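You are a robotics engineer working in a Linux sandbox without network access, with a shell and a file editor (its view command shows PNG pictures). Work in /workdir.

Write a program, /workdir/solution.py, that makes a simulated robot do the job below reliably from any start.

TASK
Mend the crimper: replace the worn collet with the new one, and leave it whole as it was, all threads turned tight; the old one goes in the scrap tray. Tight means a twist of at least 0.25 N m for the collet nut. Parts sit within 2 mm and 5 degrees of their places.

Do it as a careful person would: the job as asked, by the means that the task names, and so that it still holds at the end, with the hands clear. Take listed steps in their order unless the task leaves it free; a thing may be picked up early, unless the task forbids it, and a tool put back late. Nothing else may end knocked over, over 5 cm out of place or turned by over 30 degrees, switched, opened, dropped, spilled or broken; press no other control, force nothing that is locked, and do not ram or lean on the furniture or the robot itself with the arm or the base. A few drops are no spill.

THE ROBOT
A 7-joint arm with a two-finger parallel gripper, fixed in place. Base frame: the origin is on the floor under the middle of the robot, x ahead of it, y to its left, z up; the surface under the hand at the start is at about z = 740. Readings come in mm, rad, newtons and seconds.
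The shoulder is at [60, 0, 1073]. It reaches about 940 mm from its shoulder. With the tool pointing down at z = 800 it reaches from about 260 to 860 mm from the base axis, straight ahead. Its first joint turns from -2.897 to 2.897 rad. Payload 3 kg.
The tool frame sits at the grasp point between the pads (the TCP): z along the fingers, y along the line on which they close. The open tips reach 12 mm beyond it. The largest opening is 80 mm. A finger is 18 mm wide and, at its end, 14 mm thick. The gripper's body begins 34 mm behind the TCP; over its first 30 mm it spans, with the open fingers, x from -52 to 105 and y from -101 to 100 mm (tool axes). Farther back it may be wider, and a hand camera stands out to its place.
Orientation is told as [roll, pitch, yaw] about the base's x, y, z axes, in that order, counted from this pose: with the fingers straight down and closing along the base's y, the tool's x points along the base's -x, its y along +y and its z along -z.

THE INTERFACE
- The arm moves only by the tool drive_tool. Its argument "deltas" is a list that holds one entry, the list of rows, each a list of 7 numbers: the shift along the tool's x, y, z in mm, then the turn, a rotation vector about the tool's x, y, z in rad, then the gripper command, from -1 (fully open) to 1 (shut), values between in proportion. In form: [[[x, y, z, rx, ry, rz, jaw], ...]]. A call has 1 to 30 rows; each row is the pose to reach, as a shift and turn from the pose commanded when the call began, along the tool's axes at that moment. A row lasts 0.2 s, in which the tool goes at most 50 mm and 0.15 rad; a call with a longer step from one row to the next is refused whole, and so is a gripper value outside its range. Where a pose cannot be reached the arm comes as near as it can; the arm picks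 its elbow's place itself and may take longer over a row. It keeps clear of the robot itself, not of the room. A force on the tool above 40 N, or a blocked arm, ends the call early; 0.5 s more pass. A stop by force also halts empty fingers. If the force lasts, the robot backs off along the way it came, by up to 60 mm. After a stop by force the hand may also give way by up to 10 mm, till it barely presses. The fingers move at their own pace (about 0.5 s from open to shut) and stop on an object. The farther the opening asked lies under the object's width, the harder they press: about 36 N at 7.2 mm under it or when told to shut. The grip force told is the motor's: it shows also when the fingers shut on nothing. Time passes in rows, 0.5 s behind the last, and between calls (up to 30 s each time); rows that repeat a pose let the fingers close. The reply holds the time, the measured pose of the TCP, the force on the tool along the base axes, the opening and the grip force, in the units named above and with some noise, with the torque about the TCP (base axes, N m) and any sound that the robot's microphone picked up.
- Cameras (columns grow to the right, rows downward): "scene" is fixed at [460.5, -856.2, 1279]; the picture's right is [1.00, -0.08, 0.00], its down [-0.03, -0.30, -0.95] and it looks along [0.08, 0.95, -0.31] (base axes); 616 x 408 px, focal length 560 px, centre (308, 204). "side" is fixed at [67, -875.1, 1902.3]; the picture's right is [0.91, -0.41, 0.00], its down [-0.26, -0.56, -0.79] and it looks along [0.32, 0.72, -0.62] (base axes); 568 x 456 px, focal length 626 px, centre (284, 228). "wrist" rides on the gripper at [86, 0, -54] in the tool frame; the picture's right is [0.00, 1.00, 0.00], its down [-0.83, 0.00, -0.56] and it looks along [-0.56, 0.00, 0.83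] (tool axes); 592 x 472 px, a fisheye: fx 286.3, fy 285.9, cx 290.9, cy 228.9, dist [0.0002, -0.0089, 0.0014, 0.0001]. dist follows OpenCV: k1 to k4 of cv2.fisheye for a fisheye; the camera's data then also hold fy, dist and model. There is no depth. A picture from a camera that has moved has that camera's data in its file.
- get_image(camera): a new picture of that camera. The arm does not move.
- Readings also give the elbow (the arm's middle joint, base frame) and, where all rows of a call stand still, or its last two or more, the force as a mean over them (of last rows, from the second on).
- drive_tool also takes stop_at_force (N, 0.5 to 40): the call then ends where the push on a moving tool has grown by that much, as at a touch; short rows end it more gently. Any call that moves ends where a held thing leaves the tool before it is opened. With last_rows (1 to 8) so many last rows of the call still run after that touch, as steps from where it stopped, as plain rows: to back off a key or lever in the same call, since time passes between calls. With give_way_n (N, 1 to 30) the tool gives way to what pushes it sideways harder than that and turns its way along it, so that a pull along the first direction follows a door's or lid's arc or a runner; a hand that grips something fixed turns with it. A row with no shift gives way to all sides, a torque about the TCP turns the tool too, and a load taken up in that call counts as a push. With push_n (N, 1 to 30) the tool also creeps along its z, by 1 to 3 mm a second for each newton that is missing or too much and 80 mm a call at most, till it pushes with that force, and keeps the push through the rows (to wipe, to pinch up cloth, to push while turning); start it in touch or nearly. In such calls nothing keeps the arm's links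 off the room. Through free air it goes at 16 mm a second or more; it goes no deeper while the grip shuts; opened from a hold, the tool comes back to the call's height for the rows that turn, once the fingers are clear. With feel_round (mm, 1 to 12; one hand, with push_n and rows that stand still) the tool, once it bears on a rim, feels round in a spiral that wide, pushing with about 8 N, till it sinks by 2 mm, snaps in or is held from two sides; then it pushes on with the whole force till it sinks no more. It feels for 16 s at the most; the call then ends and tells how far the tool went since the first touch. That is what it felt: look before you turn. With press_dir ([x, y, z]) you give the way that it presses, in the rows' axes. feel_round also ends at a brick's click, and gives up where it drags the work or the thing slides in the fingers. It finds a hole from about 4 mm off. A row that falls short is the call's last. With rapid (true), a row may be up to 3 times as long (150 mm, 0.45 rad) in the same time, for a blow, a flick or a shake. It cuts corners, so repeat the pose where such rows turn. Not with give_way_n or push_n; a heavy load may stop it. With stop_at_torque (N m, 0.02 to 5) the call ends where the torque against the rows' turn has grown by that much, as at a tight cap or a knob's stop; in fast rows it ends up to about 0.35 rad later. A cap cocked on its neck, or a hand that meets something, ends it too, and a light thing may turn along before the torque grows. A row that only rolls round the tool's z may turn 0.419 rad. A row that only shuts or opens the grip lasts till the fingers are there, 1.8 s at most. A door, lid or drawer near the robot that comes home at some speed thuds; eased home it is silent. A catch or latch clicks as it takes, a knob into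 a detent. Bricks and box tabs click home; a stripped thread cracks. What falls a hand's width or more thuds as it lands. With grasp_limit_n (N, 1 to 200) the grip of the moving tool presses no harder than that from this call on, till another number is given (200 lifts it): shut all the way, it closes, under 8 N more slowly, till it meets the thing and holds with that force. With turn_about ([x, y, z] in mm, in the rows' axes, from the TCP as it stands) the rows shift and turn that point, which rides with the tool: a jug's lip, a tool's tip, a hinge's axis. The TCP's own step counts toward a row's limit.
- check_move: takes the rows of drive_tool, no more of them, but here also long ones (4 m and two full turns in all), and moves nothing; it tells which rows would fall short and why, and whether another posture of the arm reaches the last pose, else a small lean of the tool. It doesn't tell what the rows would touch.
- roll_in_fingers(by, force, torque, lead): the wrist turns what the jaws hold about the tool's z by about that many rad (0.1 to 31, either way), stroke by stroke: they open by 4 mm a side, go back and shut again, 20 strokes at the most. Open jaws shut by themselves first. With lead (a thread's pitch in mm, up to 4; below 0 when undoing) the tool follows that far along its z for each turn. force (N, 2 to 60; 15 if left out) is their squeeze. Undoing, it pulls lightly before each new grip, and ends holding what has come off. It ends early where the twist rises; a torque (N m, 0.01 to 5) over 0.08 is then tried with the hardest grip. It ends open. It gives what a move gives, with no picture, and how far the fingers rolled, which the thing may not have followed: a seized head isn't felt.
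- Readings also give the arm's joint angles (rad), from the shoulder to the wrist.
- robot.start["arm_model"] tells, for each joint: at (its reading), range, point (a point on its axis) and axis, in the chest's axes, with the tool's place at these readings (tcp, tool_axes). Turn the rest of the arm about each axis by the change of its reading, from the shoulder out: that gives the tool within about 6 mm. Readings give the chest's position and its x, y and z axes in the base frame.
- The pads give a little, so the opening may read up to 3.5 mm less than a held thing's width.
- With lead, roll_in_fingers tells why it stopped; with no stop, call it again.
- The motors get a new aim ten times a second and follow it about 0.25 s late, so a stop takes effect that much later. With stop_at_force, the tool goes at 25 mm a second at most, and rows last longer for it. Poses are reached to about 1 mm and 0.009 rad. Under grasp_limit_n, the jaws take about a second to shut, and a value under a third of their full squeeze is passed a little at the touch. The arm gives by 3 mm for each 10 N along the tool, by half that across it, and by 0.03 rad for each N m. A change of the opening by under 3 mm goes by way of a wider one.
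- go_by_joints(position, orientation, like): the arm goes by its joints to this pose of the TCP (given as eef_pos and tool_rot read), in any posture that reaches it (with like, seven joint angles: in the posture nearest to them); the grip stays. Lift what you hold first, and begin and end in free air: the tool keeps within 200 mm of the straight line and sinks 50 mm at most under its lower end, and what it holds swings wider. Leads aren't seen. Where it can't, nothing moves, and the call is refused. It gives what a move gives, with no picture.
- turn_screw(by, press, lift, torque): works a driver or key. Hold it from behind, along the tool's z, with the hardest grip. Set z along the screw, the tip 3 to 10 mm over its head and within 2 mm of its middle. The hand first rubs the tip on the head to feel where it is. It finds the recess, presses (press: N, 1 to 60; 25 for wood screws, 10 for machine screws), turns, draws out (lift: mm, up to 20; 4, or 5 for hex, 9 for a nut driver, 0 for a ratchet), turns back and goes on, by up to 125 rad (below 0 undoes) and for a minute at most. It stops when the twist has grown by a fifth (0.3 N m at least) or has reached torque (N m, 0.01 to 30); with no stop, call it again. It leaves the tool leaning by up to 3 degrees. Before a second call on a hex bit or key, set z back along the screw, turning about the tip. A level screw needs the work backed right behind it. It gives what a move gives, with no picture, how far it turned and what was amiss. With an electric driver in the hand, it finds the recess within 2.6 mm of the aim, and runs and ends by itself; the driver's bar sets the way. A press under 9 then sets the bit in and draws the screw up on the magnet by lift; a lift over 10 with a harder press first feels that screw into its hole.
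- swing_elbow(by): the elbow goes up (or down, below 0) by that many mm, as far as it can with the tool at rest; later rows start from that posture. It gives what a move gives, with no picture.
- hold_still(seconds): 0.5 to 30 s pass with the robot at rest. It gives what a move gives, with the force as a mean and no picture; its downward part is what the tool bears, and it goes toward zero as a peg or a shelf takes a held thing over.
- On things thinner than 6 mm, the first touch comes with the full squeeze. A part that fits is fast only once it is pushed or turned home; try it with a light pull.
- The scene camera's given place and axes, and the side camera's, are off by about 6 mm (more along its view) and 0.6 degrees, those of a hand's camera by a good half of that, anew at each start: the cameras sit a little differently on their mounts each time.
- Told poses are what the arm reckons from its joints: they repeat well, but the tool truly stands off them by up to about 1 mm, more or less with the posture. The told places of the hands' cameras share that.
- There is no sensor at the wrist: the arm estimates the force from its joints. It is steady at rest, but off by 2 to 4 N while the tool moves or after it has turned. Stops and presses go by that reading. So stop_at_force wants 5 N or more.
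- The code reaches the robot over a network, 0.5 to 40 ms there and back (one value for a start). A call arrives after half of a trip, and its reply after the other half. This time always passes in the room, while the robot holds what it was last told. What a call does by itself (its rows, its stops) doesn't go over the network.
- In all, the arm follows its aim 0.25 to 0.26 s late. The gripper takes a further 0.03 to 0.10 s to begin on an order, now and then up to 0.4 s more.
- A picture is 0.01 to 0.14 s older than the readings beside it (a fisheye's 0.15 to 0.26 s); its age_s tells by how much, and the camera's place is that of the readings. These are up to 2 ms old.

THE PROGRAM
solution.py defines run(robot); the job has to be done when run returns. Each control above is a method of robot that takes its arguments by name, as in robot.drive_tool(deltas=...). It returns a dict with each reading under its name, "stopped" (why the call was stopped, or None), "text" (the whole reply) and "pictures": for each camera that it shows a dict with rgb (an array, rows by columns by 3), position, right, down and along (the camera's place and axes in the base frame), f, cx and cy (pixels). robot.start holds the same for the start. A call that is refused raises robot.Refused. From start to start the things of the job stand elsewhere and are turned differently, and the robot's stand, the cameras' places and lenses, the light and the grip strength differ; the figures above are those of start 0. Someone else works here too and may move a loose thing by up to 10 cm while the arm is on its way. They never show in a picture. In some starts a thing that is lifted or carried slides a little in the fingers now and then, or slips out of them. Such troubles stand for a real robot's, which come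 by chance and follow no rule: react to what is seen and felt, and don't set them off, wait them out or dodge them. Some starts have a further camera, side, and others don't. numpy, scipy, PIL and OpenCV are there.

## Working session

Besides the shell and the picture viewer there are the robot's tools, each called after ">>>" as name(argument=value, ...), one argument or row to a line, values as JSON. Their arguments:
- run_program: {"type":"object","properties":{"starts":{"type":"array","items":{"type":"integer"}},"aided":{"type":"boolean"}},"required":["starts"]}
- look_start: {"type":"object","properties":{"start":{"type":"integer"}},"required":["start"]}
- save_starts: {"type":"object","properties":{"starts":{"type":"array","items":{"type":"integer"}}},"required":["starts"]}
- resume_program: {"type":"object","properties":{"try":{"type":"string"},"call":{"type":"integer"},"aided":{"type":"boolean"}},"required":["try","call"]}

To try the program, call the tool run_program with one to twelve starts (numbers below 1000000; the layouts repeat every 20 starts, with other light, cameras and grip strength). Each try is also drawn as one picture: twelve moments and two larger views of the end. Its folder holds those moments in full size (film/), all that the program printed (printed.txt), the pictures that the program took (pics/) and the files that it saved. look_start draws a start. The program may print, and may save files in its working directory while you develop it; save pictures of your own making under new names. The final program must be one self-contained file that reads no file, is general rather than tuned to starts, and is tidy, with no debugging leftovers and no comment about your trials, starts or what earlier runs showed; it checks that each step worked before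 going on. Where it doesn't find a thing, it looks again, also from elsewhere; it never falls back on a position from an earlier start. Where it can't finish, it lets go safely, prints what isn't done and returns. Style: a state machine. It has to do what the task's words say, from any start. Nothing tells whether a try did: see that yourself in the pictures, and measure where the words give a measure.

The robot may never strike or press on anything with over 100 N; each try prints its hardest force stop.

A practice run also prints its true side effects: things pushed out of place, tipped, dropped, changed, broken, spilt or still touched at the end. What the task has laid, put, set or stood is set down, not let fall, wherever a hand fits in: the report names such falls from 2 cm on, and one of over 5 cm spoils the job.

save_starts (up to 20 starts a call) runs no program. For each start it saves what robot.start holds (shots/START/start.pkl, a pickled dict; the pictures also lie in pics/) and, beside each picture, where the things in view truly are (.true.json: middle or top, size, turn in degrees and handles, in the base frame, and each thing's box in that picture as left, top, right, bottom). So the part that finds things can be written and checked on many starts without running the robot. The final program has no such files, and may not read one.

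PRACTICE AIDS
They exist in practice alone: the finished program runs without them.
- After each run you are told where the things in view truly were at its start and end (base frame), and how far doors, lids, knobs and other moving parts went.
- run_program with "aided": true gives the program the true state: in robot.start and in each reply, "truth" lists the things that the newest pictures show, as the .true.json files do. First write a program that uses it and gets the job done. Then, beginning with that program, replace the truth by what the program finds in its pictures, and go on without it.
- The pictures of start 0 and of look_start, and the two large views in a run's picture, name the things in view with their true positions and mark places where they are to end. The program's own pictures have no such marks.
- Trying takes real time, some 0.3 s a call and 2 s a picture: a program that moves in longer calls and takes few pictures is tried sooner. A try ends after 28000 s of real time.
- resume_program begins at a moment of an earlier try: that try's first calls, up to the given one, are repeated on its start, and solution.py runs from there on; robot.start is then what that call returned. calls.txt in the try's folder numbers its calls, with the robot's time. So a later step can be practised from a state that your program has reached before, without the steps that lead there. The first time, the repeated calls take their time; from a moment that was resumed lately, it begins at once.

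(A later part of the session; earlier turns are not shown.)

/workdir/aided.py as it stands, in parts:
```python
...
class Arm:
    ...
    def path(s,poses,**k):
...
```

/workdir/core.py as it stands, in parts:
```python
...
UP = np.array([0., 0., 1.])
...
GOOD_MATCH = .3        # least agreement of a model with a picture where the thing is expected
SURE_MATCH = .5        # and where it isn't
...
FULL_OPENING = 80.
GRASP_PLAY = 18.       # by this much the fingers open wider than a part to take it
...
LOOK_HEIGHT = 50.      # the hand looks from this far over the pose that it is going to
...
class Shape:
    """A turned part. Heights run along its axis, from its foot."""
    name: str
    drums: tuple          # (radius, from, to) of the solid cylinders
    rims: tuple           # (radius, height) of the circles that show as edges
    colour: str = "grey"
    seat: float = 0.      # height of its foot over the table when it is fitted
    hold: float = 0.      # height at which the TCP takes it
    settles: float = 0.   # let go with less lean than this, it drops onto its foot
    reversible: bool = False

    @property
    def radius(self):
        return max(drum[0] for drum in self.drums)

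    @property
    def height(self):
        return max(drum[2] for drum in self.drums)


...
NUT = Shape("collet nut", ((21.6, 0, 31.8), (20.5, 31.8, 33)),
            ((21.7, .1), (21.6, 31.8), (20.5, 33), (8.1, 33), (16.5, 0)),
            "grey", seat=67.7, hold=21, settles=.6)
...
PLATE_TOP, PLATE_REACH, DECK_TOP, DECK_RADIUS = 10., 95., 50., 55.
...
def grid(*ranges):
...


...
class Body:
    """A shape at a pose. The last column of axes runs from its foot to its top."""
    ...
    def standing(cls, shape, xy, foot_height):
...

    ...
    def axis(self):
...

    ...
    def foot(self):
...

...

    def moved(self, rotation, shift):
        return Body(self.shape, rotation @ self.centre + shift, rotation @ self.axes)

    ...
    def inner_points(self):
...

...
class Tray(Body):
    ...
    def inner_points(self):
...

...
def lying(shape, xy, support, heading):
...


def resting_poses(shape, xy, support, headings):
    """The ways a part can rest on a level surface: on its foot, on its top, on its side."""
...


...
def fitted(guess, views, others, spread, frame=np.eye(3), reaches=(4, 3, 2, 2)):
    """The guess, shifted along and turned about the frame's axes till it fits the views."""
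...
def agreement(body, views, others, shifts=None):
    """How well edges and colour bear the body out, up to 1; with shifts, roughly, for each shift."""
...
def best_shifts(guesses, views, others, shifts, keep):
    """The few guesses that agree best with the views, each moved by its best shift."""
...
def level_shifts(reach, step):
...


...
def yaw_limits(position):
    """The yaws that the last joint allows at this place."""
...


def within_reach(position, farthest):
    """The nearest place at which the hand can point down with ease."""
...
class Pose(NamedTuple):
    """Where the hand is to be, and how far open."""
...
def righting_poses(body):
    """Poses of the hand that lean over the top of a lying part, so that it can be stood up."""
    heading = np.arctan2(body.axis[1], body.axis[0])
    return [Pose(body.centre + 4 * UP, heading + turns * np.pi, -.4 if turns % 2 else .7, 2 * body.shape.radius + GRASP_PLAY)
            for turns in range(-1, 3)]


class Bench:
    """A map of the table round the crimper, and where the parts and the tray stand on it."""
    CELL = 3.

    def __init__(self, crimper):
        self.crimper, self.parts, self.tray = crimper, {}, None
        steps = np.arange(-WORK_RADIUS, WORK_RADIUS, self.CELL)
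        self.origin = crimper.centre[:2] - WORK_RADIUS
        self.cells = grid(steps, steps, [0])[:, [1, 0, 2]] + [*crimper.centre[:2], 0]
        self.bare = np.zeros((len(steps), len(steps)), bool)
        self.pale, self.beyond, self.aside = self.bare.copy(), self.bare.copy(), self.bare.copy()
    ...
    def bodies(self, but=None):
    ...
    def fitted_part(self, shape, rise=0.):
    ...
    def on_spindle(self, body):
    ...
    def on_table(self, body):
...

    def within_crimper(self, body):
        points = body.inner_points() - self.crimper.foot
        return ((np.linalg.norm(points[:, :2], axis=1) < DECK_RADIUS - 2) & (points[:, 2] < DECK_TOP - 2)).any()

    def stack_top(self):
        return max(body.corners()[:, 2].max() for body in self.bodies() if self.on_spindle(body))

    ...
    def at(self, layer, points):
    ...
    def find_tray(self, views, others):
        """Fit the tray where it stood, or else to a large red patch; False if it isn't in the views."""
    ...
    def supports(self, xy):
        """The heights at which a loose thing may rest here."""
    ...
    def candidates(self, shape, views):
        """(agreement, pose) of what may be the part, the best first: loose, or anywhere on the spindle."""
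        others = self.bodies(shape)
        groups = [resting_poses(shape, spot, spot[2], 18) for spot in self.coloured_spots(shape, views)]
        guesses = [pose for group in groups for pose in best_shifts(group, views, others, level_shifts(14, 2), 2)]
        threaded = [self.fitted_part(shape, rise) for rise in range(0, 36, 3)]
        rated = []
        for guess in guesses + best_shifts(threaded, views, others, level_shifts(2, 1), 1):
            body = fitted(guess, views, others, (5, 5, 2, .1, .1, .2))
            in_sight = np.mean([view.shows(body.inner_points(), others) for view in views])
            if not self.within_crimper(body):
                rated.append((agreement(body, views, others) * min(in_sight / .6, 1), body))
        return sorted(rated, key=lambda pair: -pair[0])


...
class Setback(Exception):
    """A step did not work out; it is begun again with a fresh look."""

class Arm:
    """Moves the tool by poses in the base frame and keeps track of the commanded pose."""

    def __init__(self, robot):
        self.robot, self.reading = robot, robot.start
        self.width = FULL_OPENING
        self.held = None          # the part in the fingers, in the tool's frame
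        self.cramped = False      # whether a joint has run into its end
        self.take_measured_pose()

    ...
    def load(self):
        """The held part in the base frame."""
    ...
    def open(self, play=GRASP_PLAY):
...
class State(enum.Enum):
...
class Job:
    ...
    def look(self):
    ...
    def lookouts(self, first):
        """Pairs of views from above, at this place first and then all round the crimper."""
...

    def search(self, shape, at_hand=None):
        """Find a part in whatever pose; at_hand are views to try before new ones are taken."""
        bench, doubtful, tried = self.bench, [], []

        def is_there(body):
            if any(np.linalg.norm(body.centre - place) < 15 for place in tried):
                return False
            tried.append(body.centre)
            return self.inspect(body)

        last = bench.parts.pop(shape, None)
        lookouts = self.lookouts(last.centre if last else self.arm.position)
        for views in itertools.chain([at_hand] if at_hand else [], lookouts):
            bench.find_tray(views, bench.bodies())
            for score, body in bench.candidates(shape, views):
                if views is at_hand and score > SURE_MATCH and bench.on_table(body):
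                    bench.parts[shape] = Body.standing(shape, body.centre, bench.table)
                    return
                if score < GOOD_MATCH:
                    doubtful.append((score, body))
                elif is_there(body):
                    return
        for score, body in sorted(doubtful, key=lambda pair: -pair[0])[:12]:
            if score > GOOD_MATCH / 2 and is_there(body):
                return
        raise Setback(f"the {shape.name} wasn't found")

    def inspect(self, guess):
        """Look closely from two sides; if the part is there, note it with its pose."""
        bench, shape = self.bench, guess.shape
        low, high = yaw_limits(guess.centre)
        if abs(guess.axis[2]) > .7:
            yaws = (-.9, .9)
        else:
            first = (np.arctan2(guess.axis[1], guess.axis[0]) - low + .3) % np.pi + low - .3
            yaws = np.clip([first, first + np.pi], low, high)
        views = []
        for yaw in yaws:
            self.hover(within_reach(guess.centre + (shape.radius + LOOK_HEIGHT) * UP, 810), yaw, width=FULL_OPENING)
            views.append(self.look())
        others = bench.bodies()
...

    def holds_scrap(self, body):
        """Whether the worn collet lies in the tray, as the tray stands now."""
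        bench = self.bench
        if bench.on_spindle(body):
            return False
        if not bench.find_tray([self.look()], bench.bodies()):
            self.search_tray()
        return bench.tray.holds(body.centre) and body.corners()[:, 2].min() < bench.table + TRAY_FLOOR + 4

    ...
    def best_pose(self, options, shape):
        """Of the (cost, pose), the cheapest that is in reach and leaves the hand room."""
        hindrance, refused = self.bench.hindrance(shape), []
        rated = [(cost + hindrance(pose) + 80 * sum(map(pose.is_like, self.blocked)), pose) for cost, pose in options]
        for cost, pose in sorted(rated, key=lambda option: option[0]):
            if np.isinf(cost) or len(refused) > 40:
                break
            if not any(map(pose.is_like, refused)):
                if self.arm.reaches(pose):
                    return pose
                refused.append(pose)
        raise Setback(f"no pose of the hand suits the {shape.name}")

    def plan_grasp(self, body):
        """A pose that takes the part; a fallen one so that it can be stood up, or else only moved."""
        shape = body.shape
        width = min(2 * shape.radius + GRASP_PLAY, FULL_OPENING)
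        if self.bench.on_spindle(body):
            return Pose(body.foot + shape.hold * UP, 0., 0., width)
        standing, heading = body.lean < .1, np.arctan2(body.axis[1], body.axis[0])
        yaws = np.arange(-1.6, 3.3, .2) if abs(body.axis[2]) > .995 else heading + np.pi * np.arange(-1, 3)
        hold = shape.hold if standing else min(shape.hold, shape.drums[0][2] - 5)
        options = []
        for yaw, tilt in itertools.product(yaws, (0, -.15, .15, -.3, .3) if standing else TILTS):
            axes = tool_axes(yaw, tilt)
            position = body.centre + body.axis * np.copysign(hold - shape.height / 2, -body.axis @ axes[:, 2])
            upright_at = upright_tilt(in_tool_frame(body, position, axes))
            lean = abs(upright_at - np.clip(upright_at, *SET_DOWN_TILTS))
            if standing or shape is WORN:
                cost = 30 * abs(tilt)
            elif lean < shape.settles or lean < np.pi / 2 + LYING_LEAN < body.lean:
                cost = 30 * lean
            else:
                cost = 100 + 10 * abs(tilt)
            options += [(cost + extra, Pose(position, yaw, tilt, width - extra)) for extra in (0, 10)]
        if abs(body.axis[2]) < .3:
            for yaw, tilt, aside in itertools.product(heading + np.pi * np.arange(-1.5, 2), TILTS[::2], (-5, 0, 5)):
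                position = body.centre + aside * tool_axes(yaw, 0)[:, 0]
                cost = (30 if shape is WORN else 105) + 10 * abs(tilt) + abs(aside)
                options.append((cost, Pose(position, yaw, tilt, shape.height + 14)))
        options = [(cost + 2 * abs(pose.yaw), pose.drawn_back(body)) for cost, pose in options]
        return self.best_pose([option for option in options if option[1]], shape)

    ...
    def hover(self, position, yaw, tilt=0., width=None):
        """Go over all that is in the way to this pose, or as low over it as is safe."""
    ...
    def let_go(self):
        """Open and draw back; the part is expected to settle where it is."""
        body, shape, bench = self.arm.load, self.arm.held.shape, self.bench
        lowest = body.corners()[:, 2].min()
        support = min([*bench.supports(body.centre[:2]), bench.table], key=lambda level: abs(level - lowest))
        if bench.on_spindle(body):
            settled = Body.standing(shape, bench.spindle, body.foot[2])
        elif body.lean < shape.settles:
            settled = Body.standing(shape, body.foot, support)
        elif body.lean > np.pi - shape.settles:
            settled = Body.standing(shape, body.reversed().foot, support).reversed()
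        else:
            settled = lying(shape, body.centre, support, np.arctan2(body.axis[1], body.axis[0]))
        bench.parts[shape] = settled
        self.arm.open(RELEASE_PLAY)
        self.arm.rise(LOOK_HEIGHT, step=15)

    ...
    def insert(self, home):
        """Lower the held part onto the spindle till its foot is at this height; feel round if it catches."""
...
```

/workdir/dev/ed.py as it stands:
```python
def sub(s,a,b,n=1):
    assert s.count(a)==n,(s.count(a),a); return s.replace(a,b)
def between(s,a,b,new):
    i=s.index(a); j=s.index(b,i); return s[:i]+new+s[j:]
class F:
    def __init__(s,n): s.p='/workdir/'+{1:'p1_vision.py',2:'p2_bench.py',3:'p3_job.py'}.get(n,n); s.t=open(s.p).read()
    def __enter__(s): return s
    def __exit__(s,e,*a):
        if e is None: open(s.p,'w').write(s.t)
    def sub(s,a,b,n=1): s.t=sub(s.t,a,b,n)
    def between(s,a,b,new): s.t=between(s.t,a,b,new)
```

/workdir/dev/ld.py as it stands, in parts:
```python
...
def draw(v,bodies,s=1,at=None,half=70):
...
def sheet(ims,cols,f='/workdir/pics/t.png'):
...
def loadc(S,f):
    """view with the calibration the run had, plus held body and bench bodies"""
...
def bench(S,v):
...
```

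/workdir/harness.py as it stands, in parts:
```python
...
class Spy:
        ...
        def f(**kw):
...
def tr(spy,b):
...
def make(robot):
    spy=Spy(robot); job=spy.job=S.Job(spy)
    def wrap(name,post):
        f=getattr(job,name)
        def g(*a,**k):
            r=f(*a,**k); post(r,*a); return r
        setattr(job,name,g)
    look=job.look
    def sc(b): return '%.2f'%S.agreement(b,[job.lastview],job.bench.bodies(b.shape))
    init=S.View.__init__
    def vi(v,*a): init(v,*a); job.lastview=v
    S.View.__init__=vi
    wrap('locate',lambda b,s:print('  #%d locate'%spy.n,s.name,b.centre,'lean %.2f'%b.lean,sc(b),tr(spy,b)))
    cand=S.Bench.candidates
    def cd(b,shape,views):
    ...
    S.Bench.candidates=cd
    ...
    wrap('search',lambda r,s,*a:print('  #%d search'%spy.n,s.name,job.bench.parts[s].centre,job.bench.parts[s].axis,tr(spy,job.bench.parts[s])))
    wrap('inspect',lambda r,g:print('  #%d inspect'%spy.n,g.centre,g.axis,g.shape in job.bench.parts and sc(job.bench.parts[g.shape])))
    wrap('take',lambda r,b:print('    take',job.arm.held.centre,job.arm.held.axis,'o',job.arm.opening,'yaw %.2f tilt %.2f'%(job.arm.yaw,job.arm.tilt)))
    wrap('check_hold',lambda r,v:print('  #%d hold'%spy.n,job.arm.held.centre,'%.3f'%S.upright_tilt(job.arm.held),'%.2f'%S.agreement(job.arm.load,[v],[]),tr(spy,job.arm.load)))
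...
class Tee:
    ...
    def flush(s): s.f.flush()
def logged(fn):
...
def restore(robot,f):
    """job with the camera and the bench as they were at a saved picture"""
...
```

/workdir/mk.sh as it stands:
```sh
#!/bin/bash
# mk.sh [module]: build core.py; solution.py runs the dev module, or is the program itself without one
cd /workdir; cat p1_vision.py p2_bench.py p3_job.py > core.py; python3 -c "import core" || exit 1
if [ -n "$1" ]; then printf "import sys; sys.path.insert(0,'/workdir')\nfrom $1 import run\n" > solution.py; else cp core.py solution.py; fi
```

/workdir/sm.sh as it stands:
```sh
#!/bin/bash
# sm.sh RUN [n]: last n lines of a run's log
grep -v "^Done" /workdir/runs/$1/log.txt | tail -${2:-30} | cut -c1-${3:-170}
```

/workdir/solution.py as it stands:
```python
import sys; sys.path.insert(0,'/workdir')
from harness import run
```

```bash
cd /workdir && ./mk.sh harness; ./sm.sh $(ls runs | tail -1) 32
```

```text
    take [-0.01  0.    9.19] [ 0. -0. -1.] o 19.0 yaw 0.00 tilt 0.00
  #21 hold [-0.29  0.03  9.19] 0.002 0.67 err [-0.22  0.73 -0.19] true tilt 0
    touch True foot [578.78 326.33 743.61] lean 0.00 yaw -0.00 tilt 0.00 t 233.7
  #22 locate worn collet [578.91 325.71 762.71] lean 0.00 0.75 err [-0.09 -0.29 -0.29] true tilt 0
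  #24 locate new collet [496.1   68.7  758.71] lean 0.00 0.74 err [ 0.1  -0.3  -0.29] true tilt 0
    take [-0.34  0.    8.99] [ 0. -0. -1.] o 19.0 yaw 1.00 tilt 0.00
  #25 hold [-0.56 -0.    8.98] 0.002 0.68 err [ 0.24  0.02 -0.38] true tilt 0
    touch True foot [510.24 170.45 800.62] lean 0.00 yaw 0.00 tilt 0.00 t 266.2
  #26 locate new collet [509.94 170.72 819.71] lean 0.00 0.68 err [-0.06  0.72 -0.29] true tilt 0
  #27 locate thrust ring [380.69 311.6  745.71] lean 0.00 0.85 err [-0.31  0.6  -0.29] true tilt 0
    take [-0.31  0.    8.79] [ 0.  0. -1.] o 29.3 yaw 0.40 tilt 0.00
  #28 hold [-0.68 -0.07  8.78] 0.003 0.73 err [-0.06  0.7  -0.28] true tilt 0
    touch True foot [510.13 171.08 824.62] lean 0.00 yaw 0.00 tilt 0.00 t 294.4
  #29 locate thrust ring [509.59 170.97 830.71] lean 0.00 0.86 err [-0.41 -0.03 -0.29] true tilt 0
  #30 locate collet nut [411.51  43.97 756.21] lean 0.00 0.65 err [ 0.51 -0.03  0.21] true tilt 0
  #31 locate collet nut [411.53  43.96 756.21] lean 0.00 0.65 err [ 0.53 -0.04  0.21] true tilt 0
    take [-0.27  0.    4.79] [-0.  0. -1.] o 42.6 yaw -0.40 tilt 0.00
  #32 hold [-0.22 -0.02  4.77] -0.004 0.83 err [ 0.83  0.79 -0.47] true tilt 0
    touch True foot [510.32 170.43 812.93] lean 0.00 yaw 0.00 tilt -0.00 t 325.4
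  #33 locate collet nut [510.2 170.5 829.2] lean 0.00 0.83 err [ 0.2  0.5 -0.8] true tilt 0
    roll 17.977 None [510.2, 170.3, 831.4] [-0.002, 0.0, -2.178] 
    roll 1.571 the twist at the wrist rose to the torque asked for [510.3, 170.4, 830.4] [-0.001, 0.0, -1.688] 
Twist on the collet nut: 0.40 N m
  #34 locate collet nut [510.21 170.28 824.26] lean 0.00 0.81 err [0.21 0.28 0.26] true tilt 0
  #35 locate finger guard [366.28 169.75 768.71] lean 0.00 0.83 err [ 0.28 -0.25 -0.29] true tilt 0
    take [ 0.42  0.   12.69] [-0. -0. -1.] o 58.1 yaw -0.00 tilt 0.00
  #36 hold [ 0.2   0.05 12.65] -0.001 0.87 err [ 0.6   0.72 -0.55] true tilt 0
    ! snap stopped in row 21: the force on the tool changed by as much as was asked; the commanded po [510.9, 170.2, 831.5] o 58.1 t 499.3
    touch True foot [510.68 170.33 789.85] lean 0.00 yaw 0.00 tilt -0.00 t 499.3
  #37 locate finger guard [510.59 169.99 818.71] lean 0.00 0.88 err [ 0.59 -0.01 -0.29] true tilt 0
  #38 locate worn collet [578.67 325.79 762.71] lean 0.00 0.76 err [-0.33 -0.21 -0.29] true tilt 0
  #40 locate finger guard [510.49 170.3  818.71] lean 0.00 0.88 err [ 0.49  0.3  -0.29] true tilt 0
```

```bash
cd /workdir && python3 - <<'E'
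import sys; sys.path.insert(0,'/workdir/dev')
from ed import F
with F(3) as f:
    f.sub("        to_do, setbacks, state = list(self.steps), 0, State.SURVEY\n","        to_do, setbacks = list(self.steps), 0\n        state = to_do[0]\n")
E
cat > res.py <<'E'
"""dev only: goes on from a saved moment (res.json: pkl, first state, parts to forget, placed)"""
import sys; sys.path.insert(0,'/workdir')
import json, core as S, harness as H
def run(robot):
    c=json.load(open('/workdir/res.json')); job,spy=H.restore(robot,c['pkl'])
    ks=list(job.steps); job.steps={k:job.steps[k] for k in ks[ks.index(S.State[c['first']]):ks.index(S.State[c.get('last','CHECK')])+1]}
    for n in c.get('forget',[]): job.bench.parts.pop(getattr(S,n),None)
    job.placed={getattr(S,n) for n in c.get('placed',[])}
    if c.get('empty'): job.arm.held=None
    H.logged(job.run); sys.stdout.flush()
E
ls runs/038_start24/x_031*; echo '{"pkl":"/workdir/runs/038_start24/x_031_locate.pkl","first":"FIT_NUT","last":"FIT_NUT","forget":["NUT"],"placed":["WORN"]}' > res.json; ./mk.sh res
```

```text
runs/038_start24/x_031_locate.pkl
runs/038_start24/x_031_locate.png
```

>>> resume_program(
  try="034_start24",
  call=231,
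  aided=true,
)

```text
start 24: the program ran to its end; ended at 685 s after 169 calls; force stops 0; side effects: none; picture: runs/039_start24/film.png
truly, at the start (base frame, mm): new collet middle [496.0, 69.0, 759.0], turned -113.0 degrees; collet nut middle [510.0, 170.0, 824.0], turned -90.0 degrees; finger guard middle [510.0, 170.0, 819.0], turned -90.0 degrees; scrap top [580.0, 325.0, 744.0], turned -90.0 degrees; red plug middle [509.0, -118.0, 746.0], turned -90.0 degrees; red air hose middle [393.0, -160.0, 743.0]; red plug middle [509.0, -202.0, 746.0], turned -90.0 degrees; green plug middle [509.0, -258.0, 746.0], turned -90.0 degrees; green air hose middle [393.0, -300.0, 743.0]; green plug middle [509.0, -342.0, 746.0], turned -90.0 degrees
truly, at the end (base frame, mm): new collet middle [510.0, 170.0, 820.0], turned -171.0 degrees; thrust ring middle [510.0, 170.0, 831.0], turned -90.0 degrees; collet nut middle [510.0, 170.0, 824.0], turned 63.0 degrees; finger guard middle [366.0, 170.0, 769.0], turned -90.0 degrees; worn collet middle [579.0, 326.0, 763.0], turned -90.0 degrees; scrap top [580.0, 325.0, 744.0], turned -90.0 degrees; scrap tray middle [580.0, 325.0, 755.0], turned -90.0 degrees; leaflet middle [787.0, 99.0, 873.0], turned -93.0 degrees; red plug middle [509.0, -118.0, 746.0], turned -90.0 degrees; red air hose middle [393.0, -160.0, 743.0]; red plug middle [509.0, -202.0, 746.0], turned -90.0 degrees; green plug middle [509.0, -258.0, 746.0], turned -90.0 degrees
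Twist on the collet nut: 0.43 N m
sounds [] cpu 39
```

```bash
cd /workdir && ./sm.sh $(ls runs | tail -1) 50
```

```text
  #2 candidates [('0.58', [403.0, 415.0, 762.0]), ('0.44', [402.0, 414.0, 762.0]), ('0.28', [508.0, 170.0, 823.0])]
  #4 inspect [402.62 414.88 762.17] [ 1.    0.05 -0.01] 0.39
  #4 search collet nut [388.6  427.43 760.22] [-0.   -1.    0.01] err [107.6  478.43   4.22] true tilt 180
  #7 candidates [('0.32', [459.0, 230.0, 772.0]), ('0.30', [460.0, 229.0, 771.0]), ('0.30', [459.0, 230.0, 771.0])]
  #9 inspect [459.31 230.09 771.5 ] [-0.91  0.42  0.03] False
  #11 candidates [('0.66', [281.0, -50.0, 755.0]), ('0.66', [281.0, -50.0, 755.0]), ('0.56', [281.0, -50.0, 757.0])]
  #13 inspect [281.16 -50.24 755.44] [ 0.01  0.   -1.  ] 0.85
  #13 search collet nut [281.09 -50.22 755.88] [ 0.01 -0.   -1.  ] err [ 0.09  0.78 -0.12] true tilt 180
  #14 locate collet nut [281.26 -50.4  755.88] lean 3.13 0.82 err [ 0.26  0.6  -0.12] true tilt 180
  #15 locate collet nut [281.26 -50.42 755.88] lean 3.13 0.81 err [ 0.26  0.58 -0.12] true tilt 180
  #16 locate collet nut [281.26 -50.41 755.88] lean 3.13 0.81 err [ 0.26  0.59 -0.12] true tilt 180
    take [-2.52  0.    2.91] [-0.75 -0.    0.66] o 42.9 yaw 1.20 tilt 0.85
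  #17 hold [-2.47  0.01  2.9 ] -2.291 0.68 err [0.39 0.08 0.34] true tilt 103
    touch True foot [453.92   0.71 767.96] lean 1.79 yaw -1.20 tilt -0.50 t 453.7
  #18 locate collet nut [458.7   -6.81 761.31] lean 1.57 0.77 err [-0.3  -0.81 -0.69] true tilt 90
    take [-3.55  0.    0.99] [ 0.94 -0.   -0.35] o 42.2 yaw 1.94 tilt -0.35
  #19 hold [-3.32  0.03  1.  ] 1.215 0.82 err [0.65 0.29 0.1 ] true tilt 26
    touch True foot [494.4   29.55 749.82] lean 0.46 yaw -1.20 tilt 0.75 t 492.2
  #20 locate collet nut [499.06  19.8  756.21] lean 0.00 0.73 err [ 1.06 -0.2   0.21] true tilt 0
    take [-0.07  0.    4.49] [ 0.  0. -1.] o 42.2 yaw -0.00 tilt 0.00
  #21 hold [0.16 0.03 4.47] 0.002 0.83 err [0.74 0.15 0.43] true tilt 0
    touch True foot [509.93 170.49 813.43] lean 0.00 yaw 0.00 tilt 0.00 t 520.9
  #22 locate collet nut [510.19 170.2  829.51] lean 0.00 0.80 err [ 0.19  0.2  -0.49] true tilt 0
    roll 17.977 None [510.4, 171.2, 831.3] [0.0, -0.005, -2.173] 
    roll 1.501 the twist at the wrist rose to the torque asked for [509.9, 170.4, 830.0] [0.0, 0.0, 0.11] 
Twist on the collet nut: 0.43 N m
  #23 locate collet nut [510.21 170.24 824.18] lean 0.00 0.82 err [0.21 0.24 0.18] true tilt 0
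```

```bash
cd /workdir && python3 - <<'E'
import sys; sys.path.insert(0,'/workdir/dev')
from ld import *; import core as S
vs=[loadc(S,f) for f in sorted(glob.glob('runs/039_start24/x_00[234]_*.png'))]
b=S.lying(S.NUT,[388.6,427.4],738.6,-np.pi/2)
be=bench(S,vs[-1]); print([S.agreement(b,[v],[]) for v in vs], be.at(be.beyond,b.centre[None]), np.ptp(be.cells[~be.beyond.ravel()],axis=0), be.cells[~be.beyond.ravel()].max(0))
sheet([draw(v,[b],2,b.centre,100) for v in vs],3)
E
```

```text
[np.float64(0.0877154334415124), np.float64(0.58624158961067), np.float64(0.3585793471162161)] [ True] [684. 687.   0.] [957.23 407.49   0.  ]
```

View /workdir/pics/t.png

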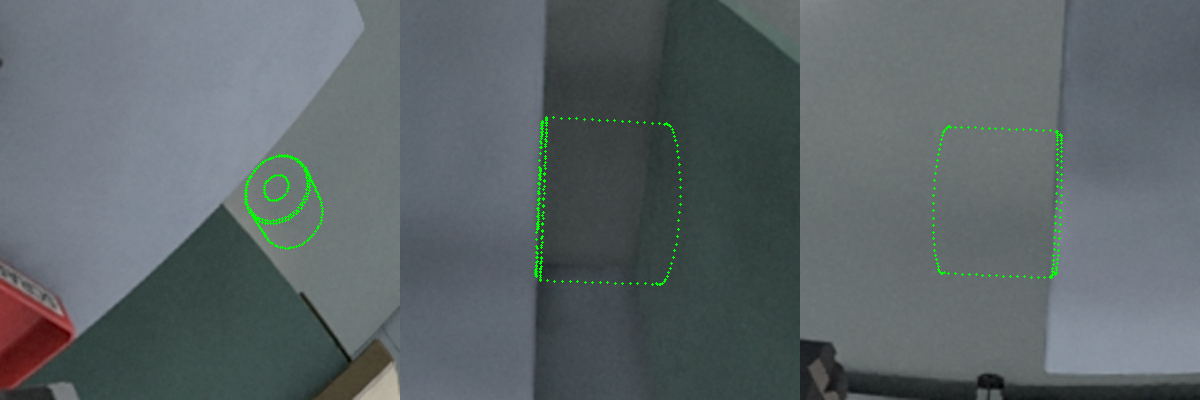

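```bash
cd /workdir && cat > /tmp/e.py <<'E'
import sys; sys.path.insert(0,'/workdir/dev')
from ed import F
with F(2) as f:
    f.between('    def within_crimper','    def stack_top','''    def has_room_for(self, body):
        """False for a pose off the table or within the crimper."""
        points = body.inner_points() - self.crimper.foot
        within = (np.linalg.norm(points[:, :2], axis=1) < DECK_RADIUS - 2) & (points[:, 2] < DECK_TOP - 2)
        return not within.any() and not self.at(self.beyond, body.inner_points()).mean() > .7

''')
    f.sub("if not self.within_crimper(body):","if self.has_room_for(body):")
with F(3) as f:
    f.between('    def search(self, shape','    def holds_scrap','''    def search(self, shape, at_hand=None):
        """Find a part in whatever pose; at_hand are views to try before new ones are taken."""
        bench, doubtful, tried = self.bench, [], []

        def is_there(body):
            if any(np.linalg.norm(body.centre - place) < 15 for place in tried):
                return False
            tried.append(body.centre)
            return self.inspect(body)

        for views in itertools.chain([at_hand] if at_hand else [], self.lookouts(self.arm.position)):
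            bench.find_tray(views, bench.bodies())
            for score, body in bench.candidates(shape, views):
                if views is at_hand and score > SURE_MATCH and bench.on_table(body):
                    bench.parts[shape] = Body.standing(shape, body.centre, bench.table)
                    return
                if score < GOOD_MATCH:
                    doubtful.append((score, body))
                elif is_there(body):
                    return
        for score, body in sorted(doubtful, key=lambda pair: -pair[0])[:12]:
            if score > GOOD_MATCH / 2 and is_there(body):
                return
        raise Setback(f"the {shape.name} wasn't found")

    def inspect(self, guess):
        """Look closely from two sides for the part's pose; True if a third look bears that out."""
        bench, shape = self.bench, guess.shape
        low, high = yaw_limits(guess.centre)
        if abs(guess.axis[2]) > .7:
            yaws = (-.9, .9)
        else:
            first = (guess.heading - low + .3) % np.pi + low - .3
            yaws = np.clip([first, first + np.pi], low, high)
        views = []
        for yaw in yaws:
            self.hover(within_reach(guess.centre + (shape.radius + LOOK_HEIGHT) * UP, 810), yaw, width=FULL_OPENING)
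            views.append(self.look())
        others = bench.bodies()
        resting = [pose for level in bench.supports(guess.centre[:2])
                   for pose in resting_poses(shape, guess.centre, level, 24)]
        guesses = [guess, *best_shifts([guess, *resting], views, others, level_shifts(12, 1), 5)]
        found = [fitted(pose, views, others, (4, 4, 4, .2, .2, .2), reaches=(6, 4, 3, 2, 2)) for pose in guesses]
        body = max(found, key=lambda body: agreement(body, views, others))
        return agreement(body, views, others) > SURE_MATCH and bench.has_room_for(body) and self.confirm(body)

    def confirm(self, guess):
        """Look from right above the pose that would take the part; note it on the map, or strike it off."""
        bench, shape = self.bench, guess.shape
        bench.parts[shape] = guess
        try:
            position, yaw, tilt, width = self.plan_grasp(guess)
            self.hover(position + LOOK_HEIGHT * UP, yaw, tilt, width)
        except OutOfReach:
            del bench.parts[shape]
            return False
        views, others = [self.look()], bench.bodies(shape)
        if bench.on_spindle(guess):
            guess, = best_shifts([guess], views, others, grid([0], [0], np.arange(-7, 7.1, .5)), 1)
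            guess = fitted(guess, views, others, (.01, 1, 2, 1e-4, 1e-4, 1e-4))
            if shape is not NUT and abs(guess.foot[2] - bench.table - shape.seat) < 2:
                guess = bench.fitted_part(shape)
        else:
            guess, = best_shifts([guess], views, others, level_shifts(8, 1), 1)
        bench.parts[shape] = fitted(guess, views, others, (3, 3, .01, 1e-3, 1e-3, .1))
        if agreement(bench.parts[shape], views, others) < GOOD_MATCH:
            del bench.parts[shape]
        return shape in bench.parts

    def locate(self, shape):
        """Make sure where a part is; search for it if it isn't where it was."""
        if shape not in self.bench.parts or not self.confirm(self.bench.parts[shape]):
            self.search(shape)
        return self.bench.parts[shape]

''')
    f.sub('raise Setback(f"no pose of the hand suits','raise OutOfReach(f"no pose of the hand suits')
    f.sub("standing, heading = body.lean < .1, np.arctan2(body.axis[1], body.axis[0])","standing, heading = body.lean < .1, body.heading")
    f.sub("lying(shape, body.centre, support, np.arctan2(body.axis[1], body.axis[0]))","lying(shape, body.centre, support, body.heading)")
with F(2) as f:
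    f.sub('''class Arm:
''','''class OutOfReach(Setback):
    """No pose of the hand does what is wanted."""


class Arm:
''')
    f.between('    heading = np.arctan2(body.axis[1], body.axis[0])\n    return [Pose','\n\nclass Bench','''    position, width = body.centre + 4 * UP, 2 * body.shape.radius + GRASP_PLAY
    return [Pose(position, body.heading + turns * np.pi, -.4 if turns % 2 else .7, width) for turns in range(-1, 3)]
''')
with F(1) as f:
    f.sub('''    def moved(self, rotation, shift):''','''    @property
    def heading(self):
        return np.arctan2(self.axis[1], self.axis[0])

    def moved(self, rotation, shift):''')
with F('harness.py') as f:
    f.between("    wrap('inspect'","    wrap('take'","""    ins=job.inspect
    def inspect(g):
        r=ins(g); print('  #%d inspect'%spy.n,g.centre,g.axis,r); return r
    job.inspect=inspect
    wrap('confirm',lambda r,g:r or print('  #%d NOT CONFIRMED'%spy.n,g.shape.name,g.centre,'lean %.2f'%g.lean,tr(spy,g)))
""")
E
python3 /tmp/e.py && echo '{"seed":2,"max":3,"p":{"finger guard":0.3,"collet nut":0.5,"thrust ring":0.4,"new collet":0.7,"worn collet":0.4}}' > drop.json && ./mk.sh droptest
```

```text
(no output)
```

>>> run_program(
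  starts=[1,2,3,5,7,8,14,17],
  aided=true,
)

```text
start 1: the program ran to its end; ended at 789 s after 499 calls; force stops 0; side effects: none; picture: runs/040_start1/film.png
truly, at the start (base frame, mm): new collet middle [549.0, 162.0, 759.0], turned -130.0 degrees; collet nut middle [510.0, 270.0, 824.0], turned -90.0 degrees; finger guard middle [510.0, 270.0, 819.0], turned -90.0 degrees; worn collet middle [510.0, 270.0, 820.0], turned -90.0 degrees; scrap top [580.0, 425.0, 744.0], turned -90.0 degrees
truly, at the end (base frame, mm): new collet middle [510.0, 270.0, 820.0], turned -25.0 degrees; collet nut middle [510.0, 270.0, 824.0], turned 81.0 degrees; finger guard middle [510.0, 270.0, 819.0], turned -90.0 degrees; worn collet middle [580.0, 427.0, 763.0], turned -90.0 degrees; scrap top [581.0, 425.0, 744.0], turned -90.0 degrees; scrap tray middle [581.0, 425.0, 755.0], turned -90.0 degrees; red plug middle [509.0, -18.0, 746.0], turned -90.0 degrees; red air hose middle [393.0, -60.0, 743.0]; leaflet middle [806.0, 194.0, 873.0], turned -90.0 degrees
DROP new collet [509.9 269.5 868.6]
Setback (fit the new collet): the new collet slipped out of the fingers
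DROP thrust ring [511.  269.9 878.9]
Setback (fit the thrust ring): the thrust ring slipped out of the fingers
DROP collet nut [530.  243.9 886.4]
Setback (screw the collet nut on and tighten it): the collet nut slipped out of the fingers
Twist on the collet nut: 0.62 N m
sounds ['pop', 'thud', 'snap'] cpu 62

start 2: the program ran to its end; ended at 673 s after 425 calls; force stops 0; side effects: none; picture: runs/040_start2/film.png
truly, at the start (base frame, mm): new collet middle [702.0, 270.0, 759.0], turned 87.0 degrees; collet nut middle [560.0, 370.0, 824.0], turned -90.0 degrees; finger guard middle [560.0, 370.0, 819.0], turned -90.0 degrees; worn collet middle [560.0, 370.0, 820.0], turned -90.0 degrees; scrap top [584.0, 217.0, 744.0], turned 10.0 degrees
truly, at the end (base frame, mm): new collet middle [560.0, 370.0, 820.0], turned -105.0 degrees; collet nut middle [560.0, 370.0, 824.0], turned 3.0 degrees; finger guard middle [560.0, 370.0, 819.0], turned -90.0 degrees; worn collet middle [585.0, 216.0, 763.0], turned -90.0 degrees; scrap top [584.0, 217.0, 744.0], turned 10.0 degrees; scrap tray middle [584.0, 217.0, 755.0], turned 10.0 degrees; red plug middle [559.0, 82.0, 746.0], turned -90.0 degrees; red air hose middle [443.0, 40.0, 743.0]; leaflet middle [853.0, 317.0, 873.0], turned -96.0 degrees; red plug middle [559.0, -2.0, 746.0], turned -90.0 degrees
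DROP collet nut [425.  415.1 886.2]
Setback (take off the collet nut): the collet nut slipped out of the fingers
DROP new collet [568.6 368.6 868.5]
Setback (fit the new collet): the new collet slipped out of the fingers
DROP thrust ring [559.3 369.3 879.6]
Setback (fit the thrust ring): the thrust ring slipped out of the fingers
Twist on the collet nut: 0.35 N m
sounds ['pop', 'thud', 'snap'] cpu 49

start 3: the program ran to its end; ended at 1555 s after 850 calls; force stops 0; side effects: ch nut on the floor; picture: runs/040_start3/film.png
truly, at the start (base frame, mm): new collet middle [739.0, 295.0, 759.0], turned -81.0 degrees; collet nut middle [610.0, 320.0, 824.0], turned -90.0 degrees; finger guard middle [610.0, 320.0, 819.0], turned -90.0 degrees; scrap top [680.0, 475.0, 744.0], turned -90.0 degrees
truly, at the end (base frame, mm): new collet middle [739.0, 295.0, 759.0], turned -81.0 degrees; thrust ring middle [610.0, 320.0, 831.0], turned -90.0 degrees; collet nut middle [500.0, -118.0, 22.0], turned -113.0 degrees; finger guard middle [611.0, 174.0, 769.0], turned -90.0 degrees; worn collet middle [610.0, 320.0, 820.0], turned -90.0 degrees; scrap top [680.0, 475.0, 744.0], turned -90.0 degrees; red plug middle [609.0, -52.0, 746.0], turned -90.0 degrees; red air hose middle [493.0, -10.0, 743.0]; red plug middle [609.0, 32.0, 746.0], turned -90.0 degrees; green plug middle [609.0, -108.0, 746.0], turned -90.0 degrees; green air hose middle [493.0, -150.0, 743.0]; green plug middle [609.0, -192.0, 746.0], turned -90.0 degrees
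DROP collet nut [561.2 256.5 886.7]
Setback (take off the collet nut): the collet nut slipped out of the fingers
Setback (take off the collet nut): the collet nut wasn't found
Setback (take off the collet nut): the collet nut wasn't found
Setback (take off the collet nut): the fingers met something on their way down
Setback (take off the collet nut): the fingers met something on their way down
Setback (take off the collet nut): a pose was out of reach
Not done: take off the collet nut; take off the thrust ring; put the worn collet in the scrap tray; fit the new collet; fit the thrust ring; screw the
sounds ['pop'] cpu 229

start 5: the program ran to its end; ended at 711 s after 433 calls; force stops 0; side effects: none; picture: runs/040_start5/film.png
truly, at the start (base frame, mm): new collet middle [681.0, 55.0, 759.0], turned 170.0 degrees; collet nut middle [660.0, 170.0, 824.0], turned -90.0 degrees; finger guard middle [660.0, 170.0, 819.0], turned -90.0 degrees; scrap top [730.0, 325.0, 744.0], turned -90.0 degrees; red air hose middle [543.0, -160.0, 743.0]; green air hose middle [543.0, -300.0, 743.0]; red plug middle [659.0, -118.0, 746.0], turned -90.0 degrees; red plug middle [659.0, -202.0, 746.0], turned -90.0 degrees
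truly, at the end (base frame, mm): new collet middle [660.0, 170.0, 820.0], turned -122.0 degrees; collet nut middle [660.0, 170.0, 824.0], turned 11.0 degrees; finger guard middle [660.0, 170.0, 819.0], turned -90.0 degrees; worn collet middle [729.0, 327.0, 754.0], turned -111.0 degrees; scrap top [728.0, 329.0, 744.0], turned -89.0 degrees; scrap tray middle [728.0, 329.0, 755.0], turned -89.0 degrees; red plug middle [659.0, -118.0, 746.0], turned -90.0 degrees; red air hose middle [543.0, -160.0, 743.0]; leaflet middle [939.0, 91.0, 873.0], turned -89.0 degrees
DROP collet nut [768.7  37.2 885.8]
Setback (take off the collet nut): the collet nut slipped out of the fingers
DROP worn collet [730.8 324.6 868.3]
Setback (put the worn collet in the scrap tray): the worn collet slipped out of the fingers
DROP new collet [661.8 169.4 871.2]
Setback (fit the new collet): the new collet slipped out of the fingers
Twist on the collet nut: 0.48 N m
sounds ['pop', 'thud', 'snap'] cpu 50

start 7: the program ran to its end; ended at 708 s after 442 calls; force stops 0; side effects: none; picture: runs/040_start7/film.png
truly, at the start (base frame, mm): new collet middle [503.0, 168.0, 759.0], turned 97.0 degrees; collet nut middle [460.0, 370.0, 824.0], turned -90.0 degrees; finger guard middle [460.0, 370.0, 819.0], turned -90.0 degrees; worn collet middle [460.0, 370.0, 820.0], turned -90.0 degrees; scrap top [530.0, 525.0, 744.0], turned -90.0 degrees; scrap tray middle [530.0, 525.0, 755.0], turned -90.0 degrees; leaflet middle [710.0, 314.0, 873.0], turned -91.0 degrees; red plug middle [459.0, 82.0, 746.0], turned -90.0 degrees
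truly, at the end (base frame, mm): new collet middle [460.0, 370.0, 820.0], turned 131.0 degrees; collet nut middle [460.0, 370.0, 824.0], turned 16.0 degrees; finger guard middle [460.0, 370.0, 819.0], turned 149.0 degrees; worn collet middle [531.0, 524.0, 763.0], turned -97.0 degrees; scrap top [530.0, 525.0, 744.0], turned -90.0 degrees; scrap tray middle [530.0, 525.0, 755.0], turned -90.0 degrees; leaflet middle [710.0, 314.0, 873.0], turned -91.0 degrees; red plug middle [459.0, 82.0, 746.0], turned -90.0 degrees; red air hose middle [343.0, 40.0, 743.0]
DROP finger guard [427.3 222.  908.5]
Setback (take off the finger guard): the finger guard slipped out of the fingers
DROP thrust ring [331.4 413.9 879.7]
Setback (take off the thrust ring): the thrust ring slipped out of the fingers
Setback (fit the thrust ring): the thrust ring slipped out of the fingers
DROP collet nut [476.2 343.  886.3]
Setback (screw the collet nut on and tighten it): the collet nut slipped out of the fingers
Twist on the collet nut: 0.44 N m
sounds ['pop', 'thud', 'thud', 'thud', 'snap'] cpu 57

start 8: the program ran to its end; ended at 374 s after 263 calls; force stops 0; side effects: none; picture: runs/040_start8/film.png
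truly, at the start (base frame, mm): new collet middle [509.0, -7.0, 759.0], turned -118.0 degrees; collet nut middle [510.0, 170.0, 824.0], turned -90.0 degrees; finger guard middle [510.0, 170.0, 819.0], turned -90.0 degrees; scrap top [580.0, 325.0, 744.0], turned -90.0 degrees; red air hose middle [393.0, -160.0, 743.0]; red plug middle [509.0, -118.0, 746.0], turned -90.0 degrees; red plug middle [509.0, -202.0, 746.0], turned -90.0 degrees; green plug middle [509.0, -258.0, 746.0], turned -90.0 degrees; green air hose middle [393.0, -300.0, 743.0]
truly, at the end (base frame, mm): new collet middle [509.0, -7.0, 759.0], turned -118.0 degrees; thrust ring middle [382.0, 215.0, 746.0], turned -90.0 degrees; collet nut middle [582.0, 21.0, 756.0], turned 147.0 degrees; finger guard middle [423.0, 29.0, 769.0], turned -90.0 degrees; worn collet middle [563.0, 242.0, 750.0], turned -81.0 degrees; scrap top [581.0, 330.0, 744.0], turned -92.0 degrees; scrap tray middle [581.0, 330.0, 755.0], turned -92.0 degrees; leaflet middle [768.0, 84.0, 873.0], turned -85.0 degrees; red plug middle [509.0, -118.0, 746.0], turned -90.0 degrees; lever arch binder middle [766.0, 637.0, 1000.0], turned -90.0 degrees
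DROP collet nut [541.1 116.2 885.6]
Setback (take off the collet nut): the collet nut slipped out of the fingers
DROP worn collet [580.7 326.7 869. ]
Setback (put the worn collet in the scrap tray): the worn collet slipped out of the fingers
Setback (put the worn collet in the scrap tray): the fingers met something on their way down
Setback (put the worn collet in the scrap tray): the fingers met something on their way down
Setback (put the worn collet in the scrap tray): the fingers met something on their way down
Setback (put the worn collet in the scrap tray): the fingers met something on their way down
Setback (put the worn collet in the scrap tray): the fingers met something on their way down
Not done: put the worn collet in the scrap tray; fit the new collet; fit the thrust ring; screw the collet nut on and tighten it; fit the finger guard
sounds ['pop'] cpu 41

start 14: the program ran to its end; ended at 736 s after 580 calls; force stops 0; side effects: none; picture: runs/040_start14/film.png
truly, at the start (base frame, mm): new collet middle [617.0, 375.0, 759.0], turned -49.0 degrees; collet nut middle [510.0, 320.0, 824.0], turned -90.0 degrees; finger guard middle [510.0, 320.0, 819.0], turned -90.0 degrees; worn collet middle [510.0, 320.0, 820.0], turned -90.0 degrees; scrap top [580.0, 475.0, 744.0], turned -90.0 degrees; leaflet middle [792.0, 301.0, 873.0], turned -83.0 degrees; red plug middle [509.0, 32.0, 746.0], turned -90.0 degrees
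truly, at the end (base frame, mm): new collet middle [472.0, 95.0, 750.0], turned 46.0 degrees; thrust ring middle [382.0, 320.0, 746.0], turned -90.0 degrees; collet nut middle [414.0, 191.0, 756.0], turned -134.0 degrees; finger guard middle [516.0, 173.0, 769.0], turned -90.0 degrees; worn collet middle [579.0, 476.0, 763.0], turned -90.0 degrees; scrap top [581.0, 476.0, 744.0], turned -90.0 degrees; red plug middle [509.0, 32.0, 746.0], turned -90.0 degrees; red air hose middle [393.0, -10.0, 743.0]; red plug middle [509.0, -52.0, 746.0], turned -90.0 degrees; green plug middle [509.0, -108.0, 746.0], turned -90.0 degrees; green air hose middle [393.0, -150.0, 743.0]; green plug middle [509.0, -192.0, 746.0], turned -90.0 degrees; leaflet middle [792.0, 301.0, 873.0], turned -83.0 degrees; scrap tray middle [581.0, 476.0, 755.0], turned -90.0 degrees
DROP new collet [510.3 319.7 867.9]
Setback (fit the new collet): the new collet slipped out of the fingers
Setback (fit the new collet): the new collet doesn't stand
Setback (fit the new collet): the new collet slipped out of the fingers
Setback (fit the new collet): the new collet slipped out of the fingers
Setback (fit the new collet): the new collet doesn't stand
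Setback (fit the new collet): the new collet doesn't stand
Not done: fit the new collet; fit the thrust ring; screw the collet nut on and tighten it; fit the finger guard; check the finished job
sounds ['pop'] cpu 67

start 17: the program ran to its end; ended at 722 s after 452 calls; force stops 0; side effects: none; picture: runs/040_start17/film.png
truly, at the start (base frame, mm): new collet middle [491.0, 391.0, 759.0], turned 156.0 degrees; collet nut middle [560.0, 270.0, 824.0], turned -90.0 degrees; finger guard middle [560.0, 270.0, 819.0], turned -90.0 degrees; worn collet middle [560.0, 270.0, 820.0], turned -90.0 degrees; scrap top [630.0, 425.0, 744.0], turned -90.0 degrees; red plug middle [559.0, -102.0, 746.0], turned -90.0 degrees; green plug middle [559.0, -158.0, 746.0], turned -90.0 degrees; red plug middle [559.0, -18.0, 746.0], turned -90.0 degrees; green plug middle [559.0, -242.0, 746.0], turned -90.0 degrees; red air hose middle [443.0, -60.0, 743.0]; green air hose middle [443.0, -200.0, 743.0]
truly, at the end (base frame, mm): new collet middle [560.0, 270.0, 820.0], turned 167.0 degrees; collet nut middle [560.0, 270.0, 824.0], turned 99.0 degrees; finger guard middle [560.0, 270.0, 819.0], turned -43.0 degrees; worn collet middle [632.0, 428.0, 763.0], turned -170.0 degrees; scrap top [630.0, 425.0, 744.0], turned -90.0 degrees; scrap tray middle [630.0, 425.0, 755.0], turned -90.0 degrees; red plug middle [559.0, -18.0, 746.0], turned -90.0 degrees; leaflet middle [834.0, 232.0, 873.0], turned -97.0 degrees; red air hose middle [443.0, -60.0, 743.0]; red plug middle [559.0, -102.0, 746.0], turned -90.0 degrees
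DROP finger guard [560.9 123.2 908.8]
Setback (take off the finger guard): the finger guard slipped out of the fingers
DROP collet nut [548.6 189.3 885.8]
Setback (take off the collet nut): the collet nut slipped out of the fingers
DROP worn collet [628.5 426.5 868.5]
Setback (put the worn collet in the scrap tray): the worn collet slipped out of the fingers
Twist on the collet nut: 0.48 N m
sounds ['pop', 'snap'] cpu 68
```

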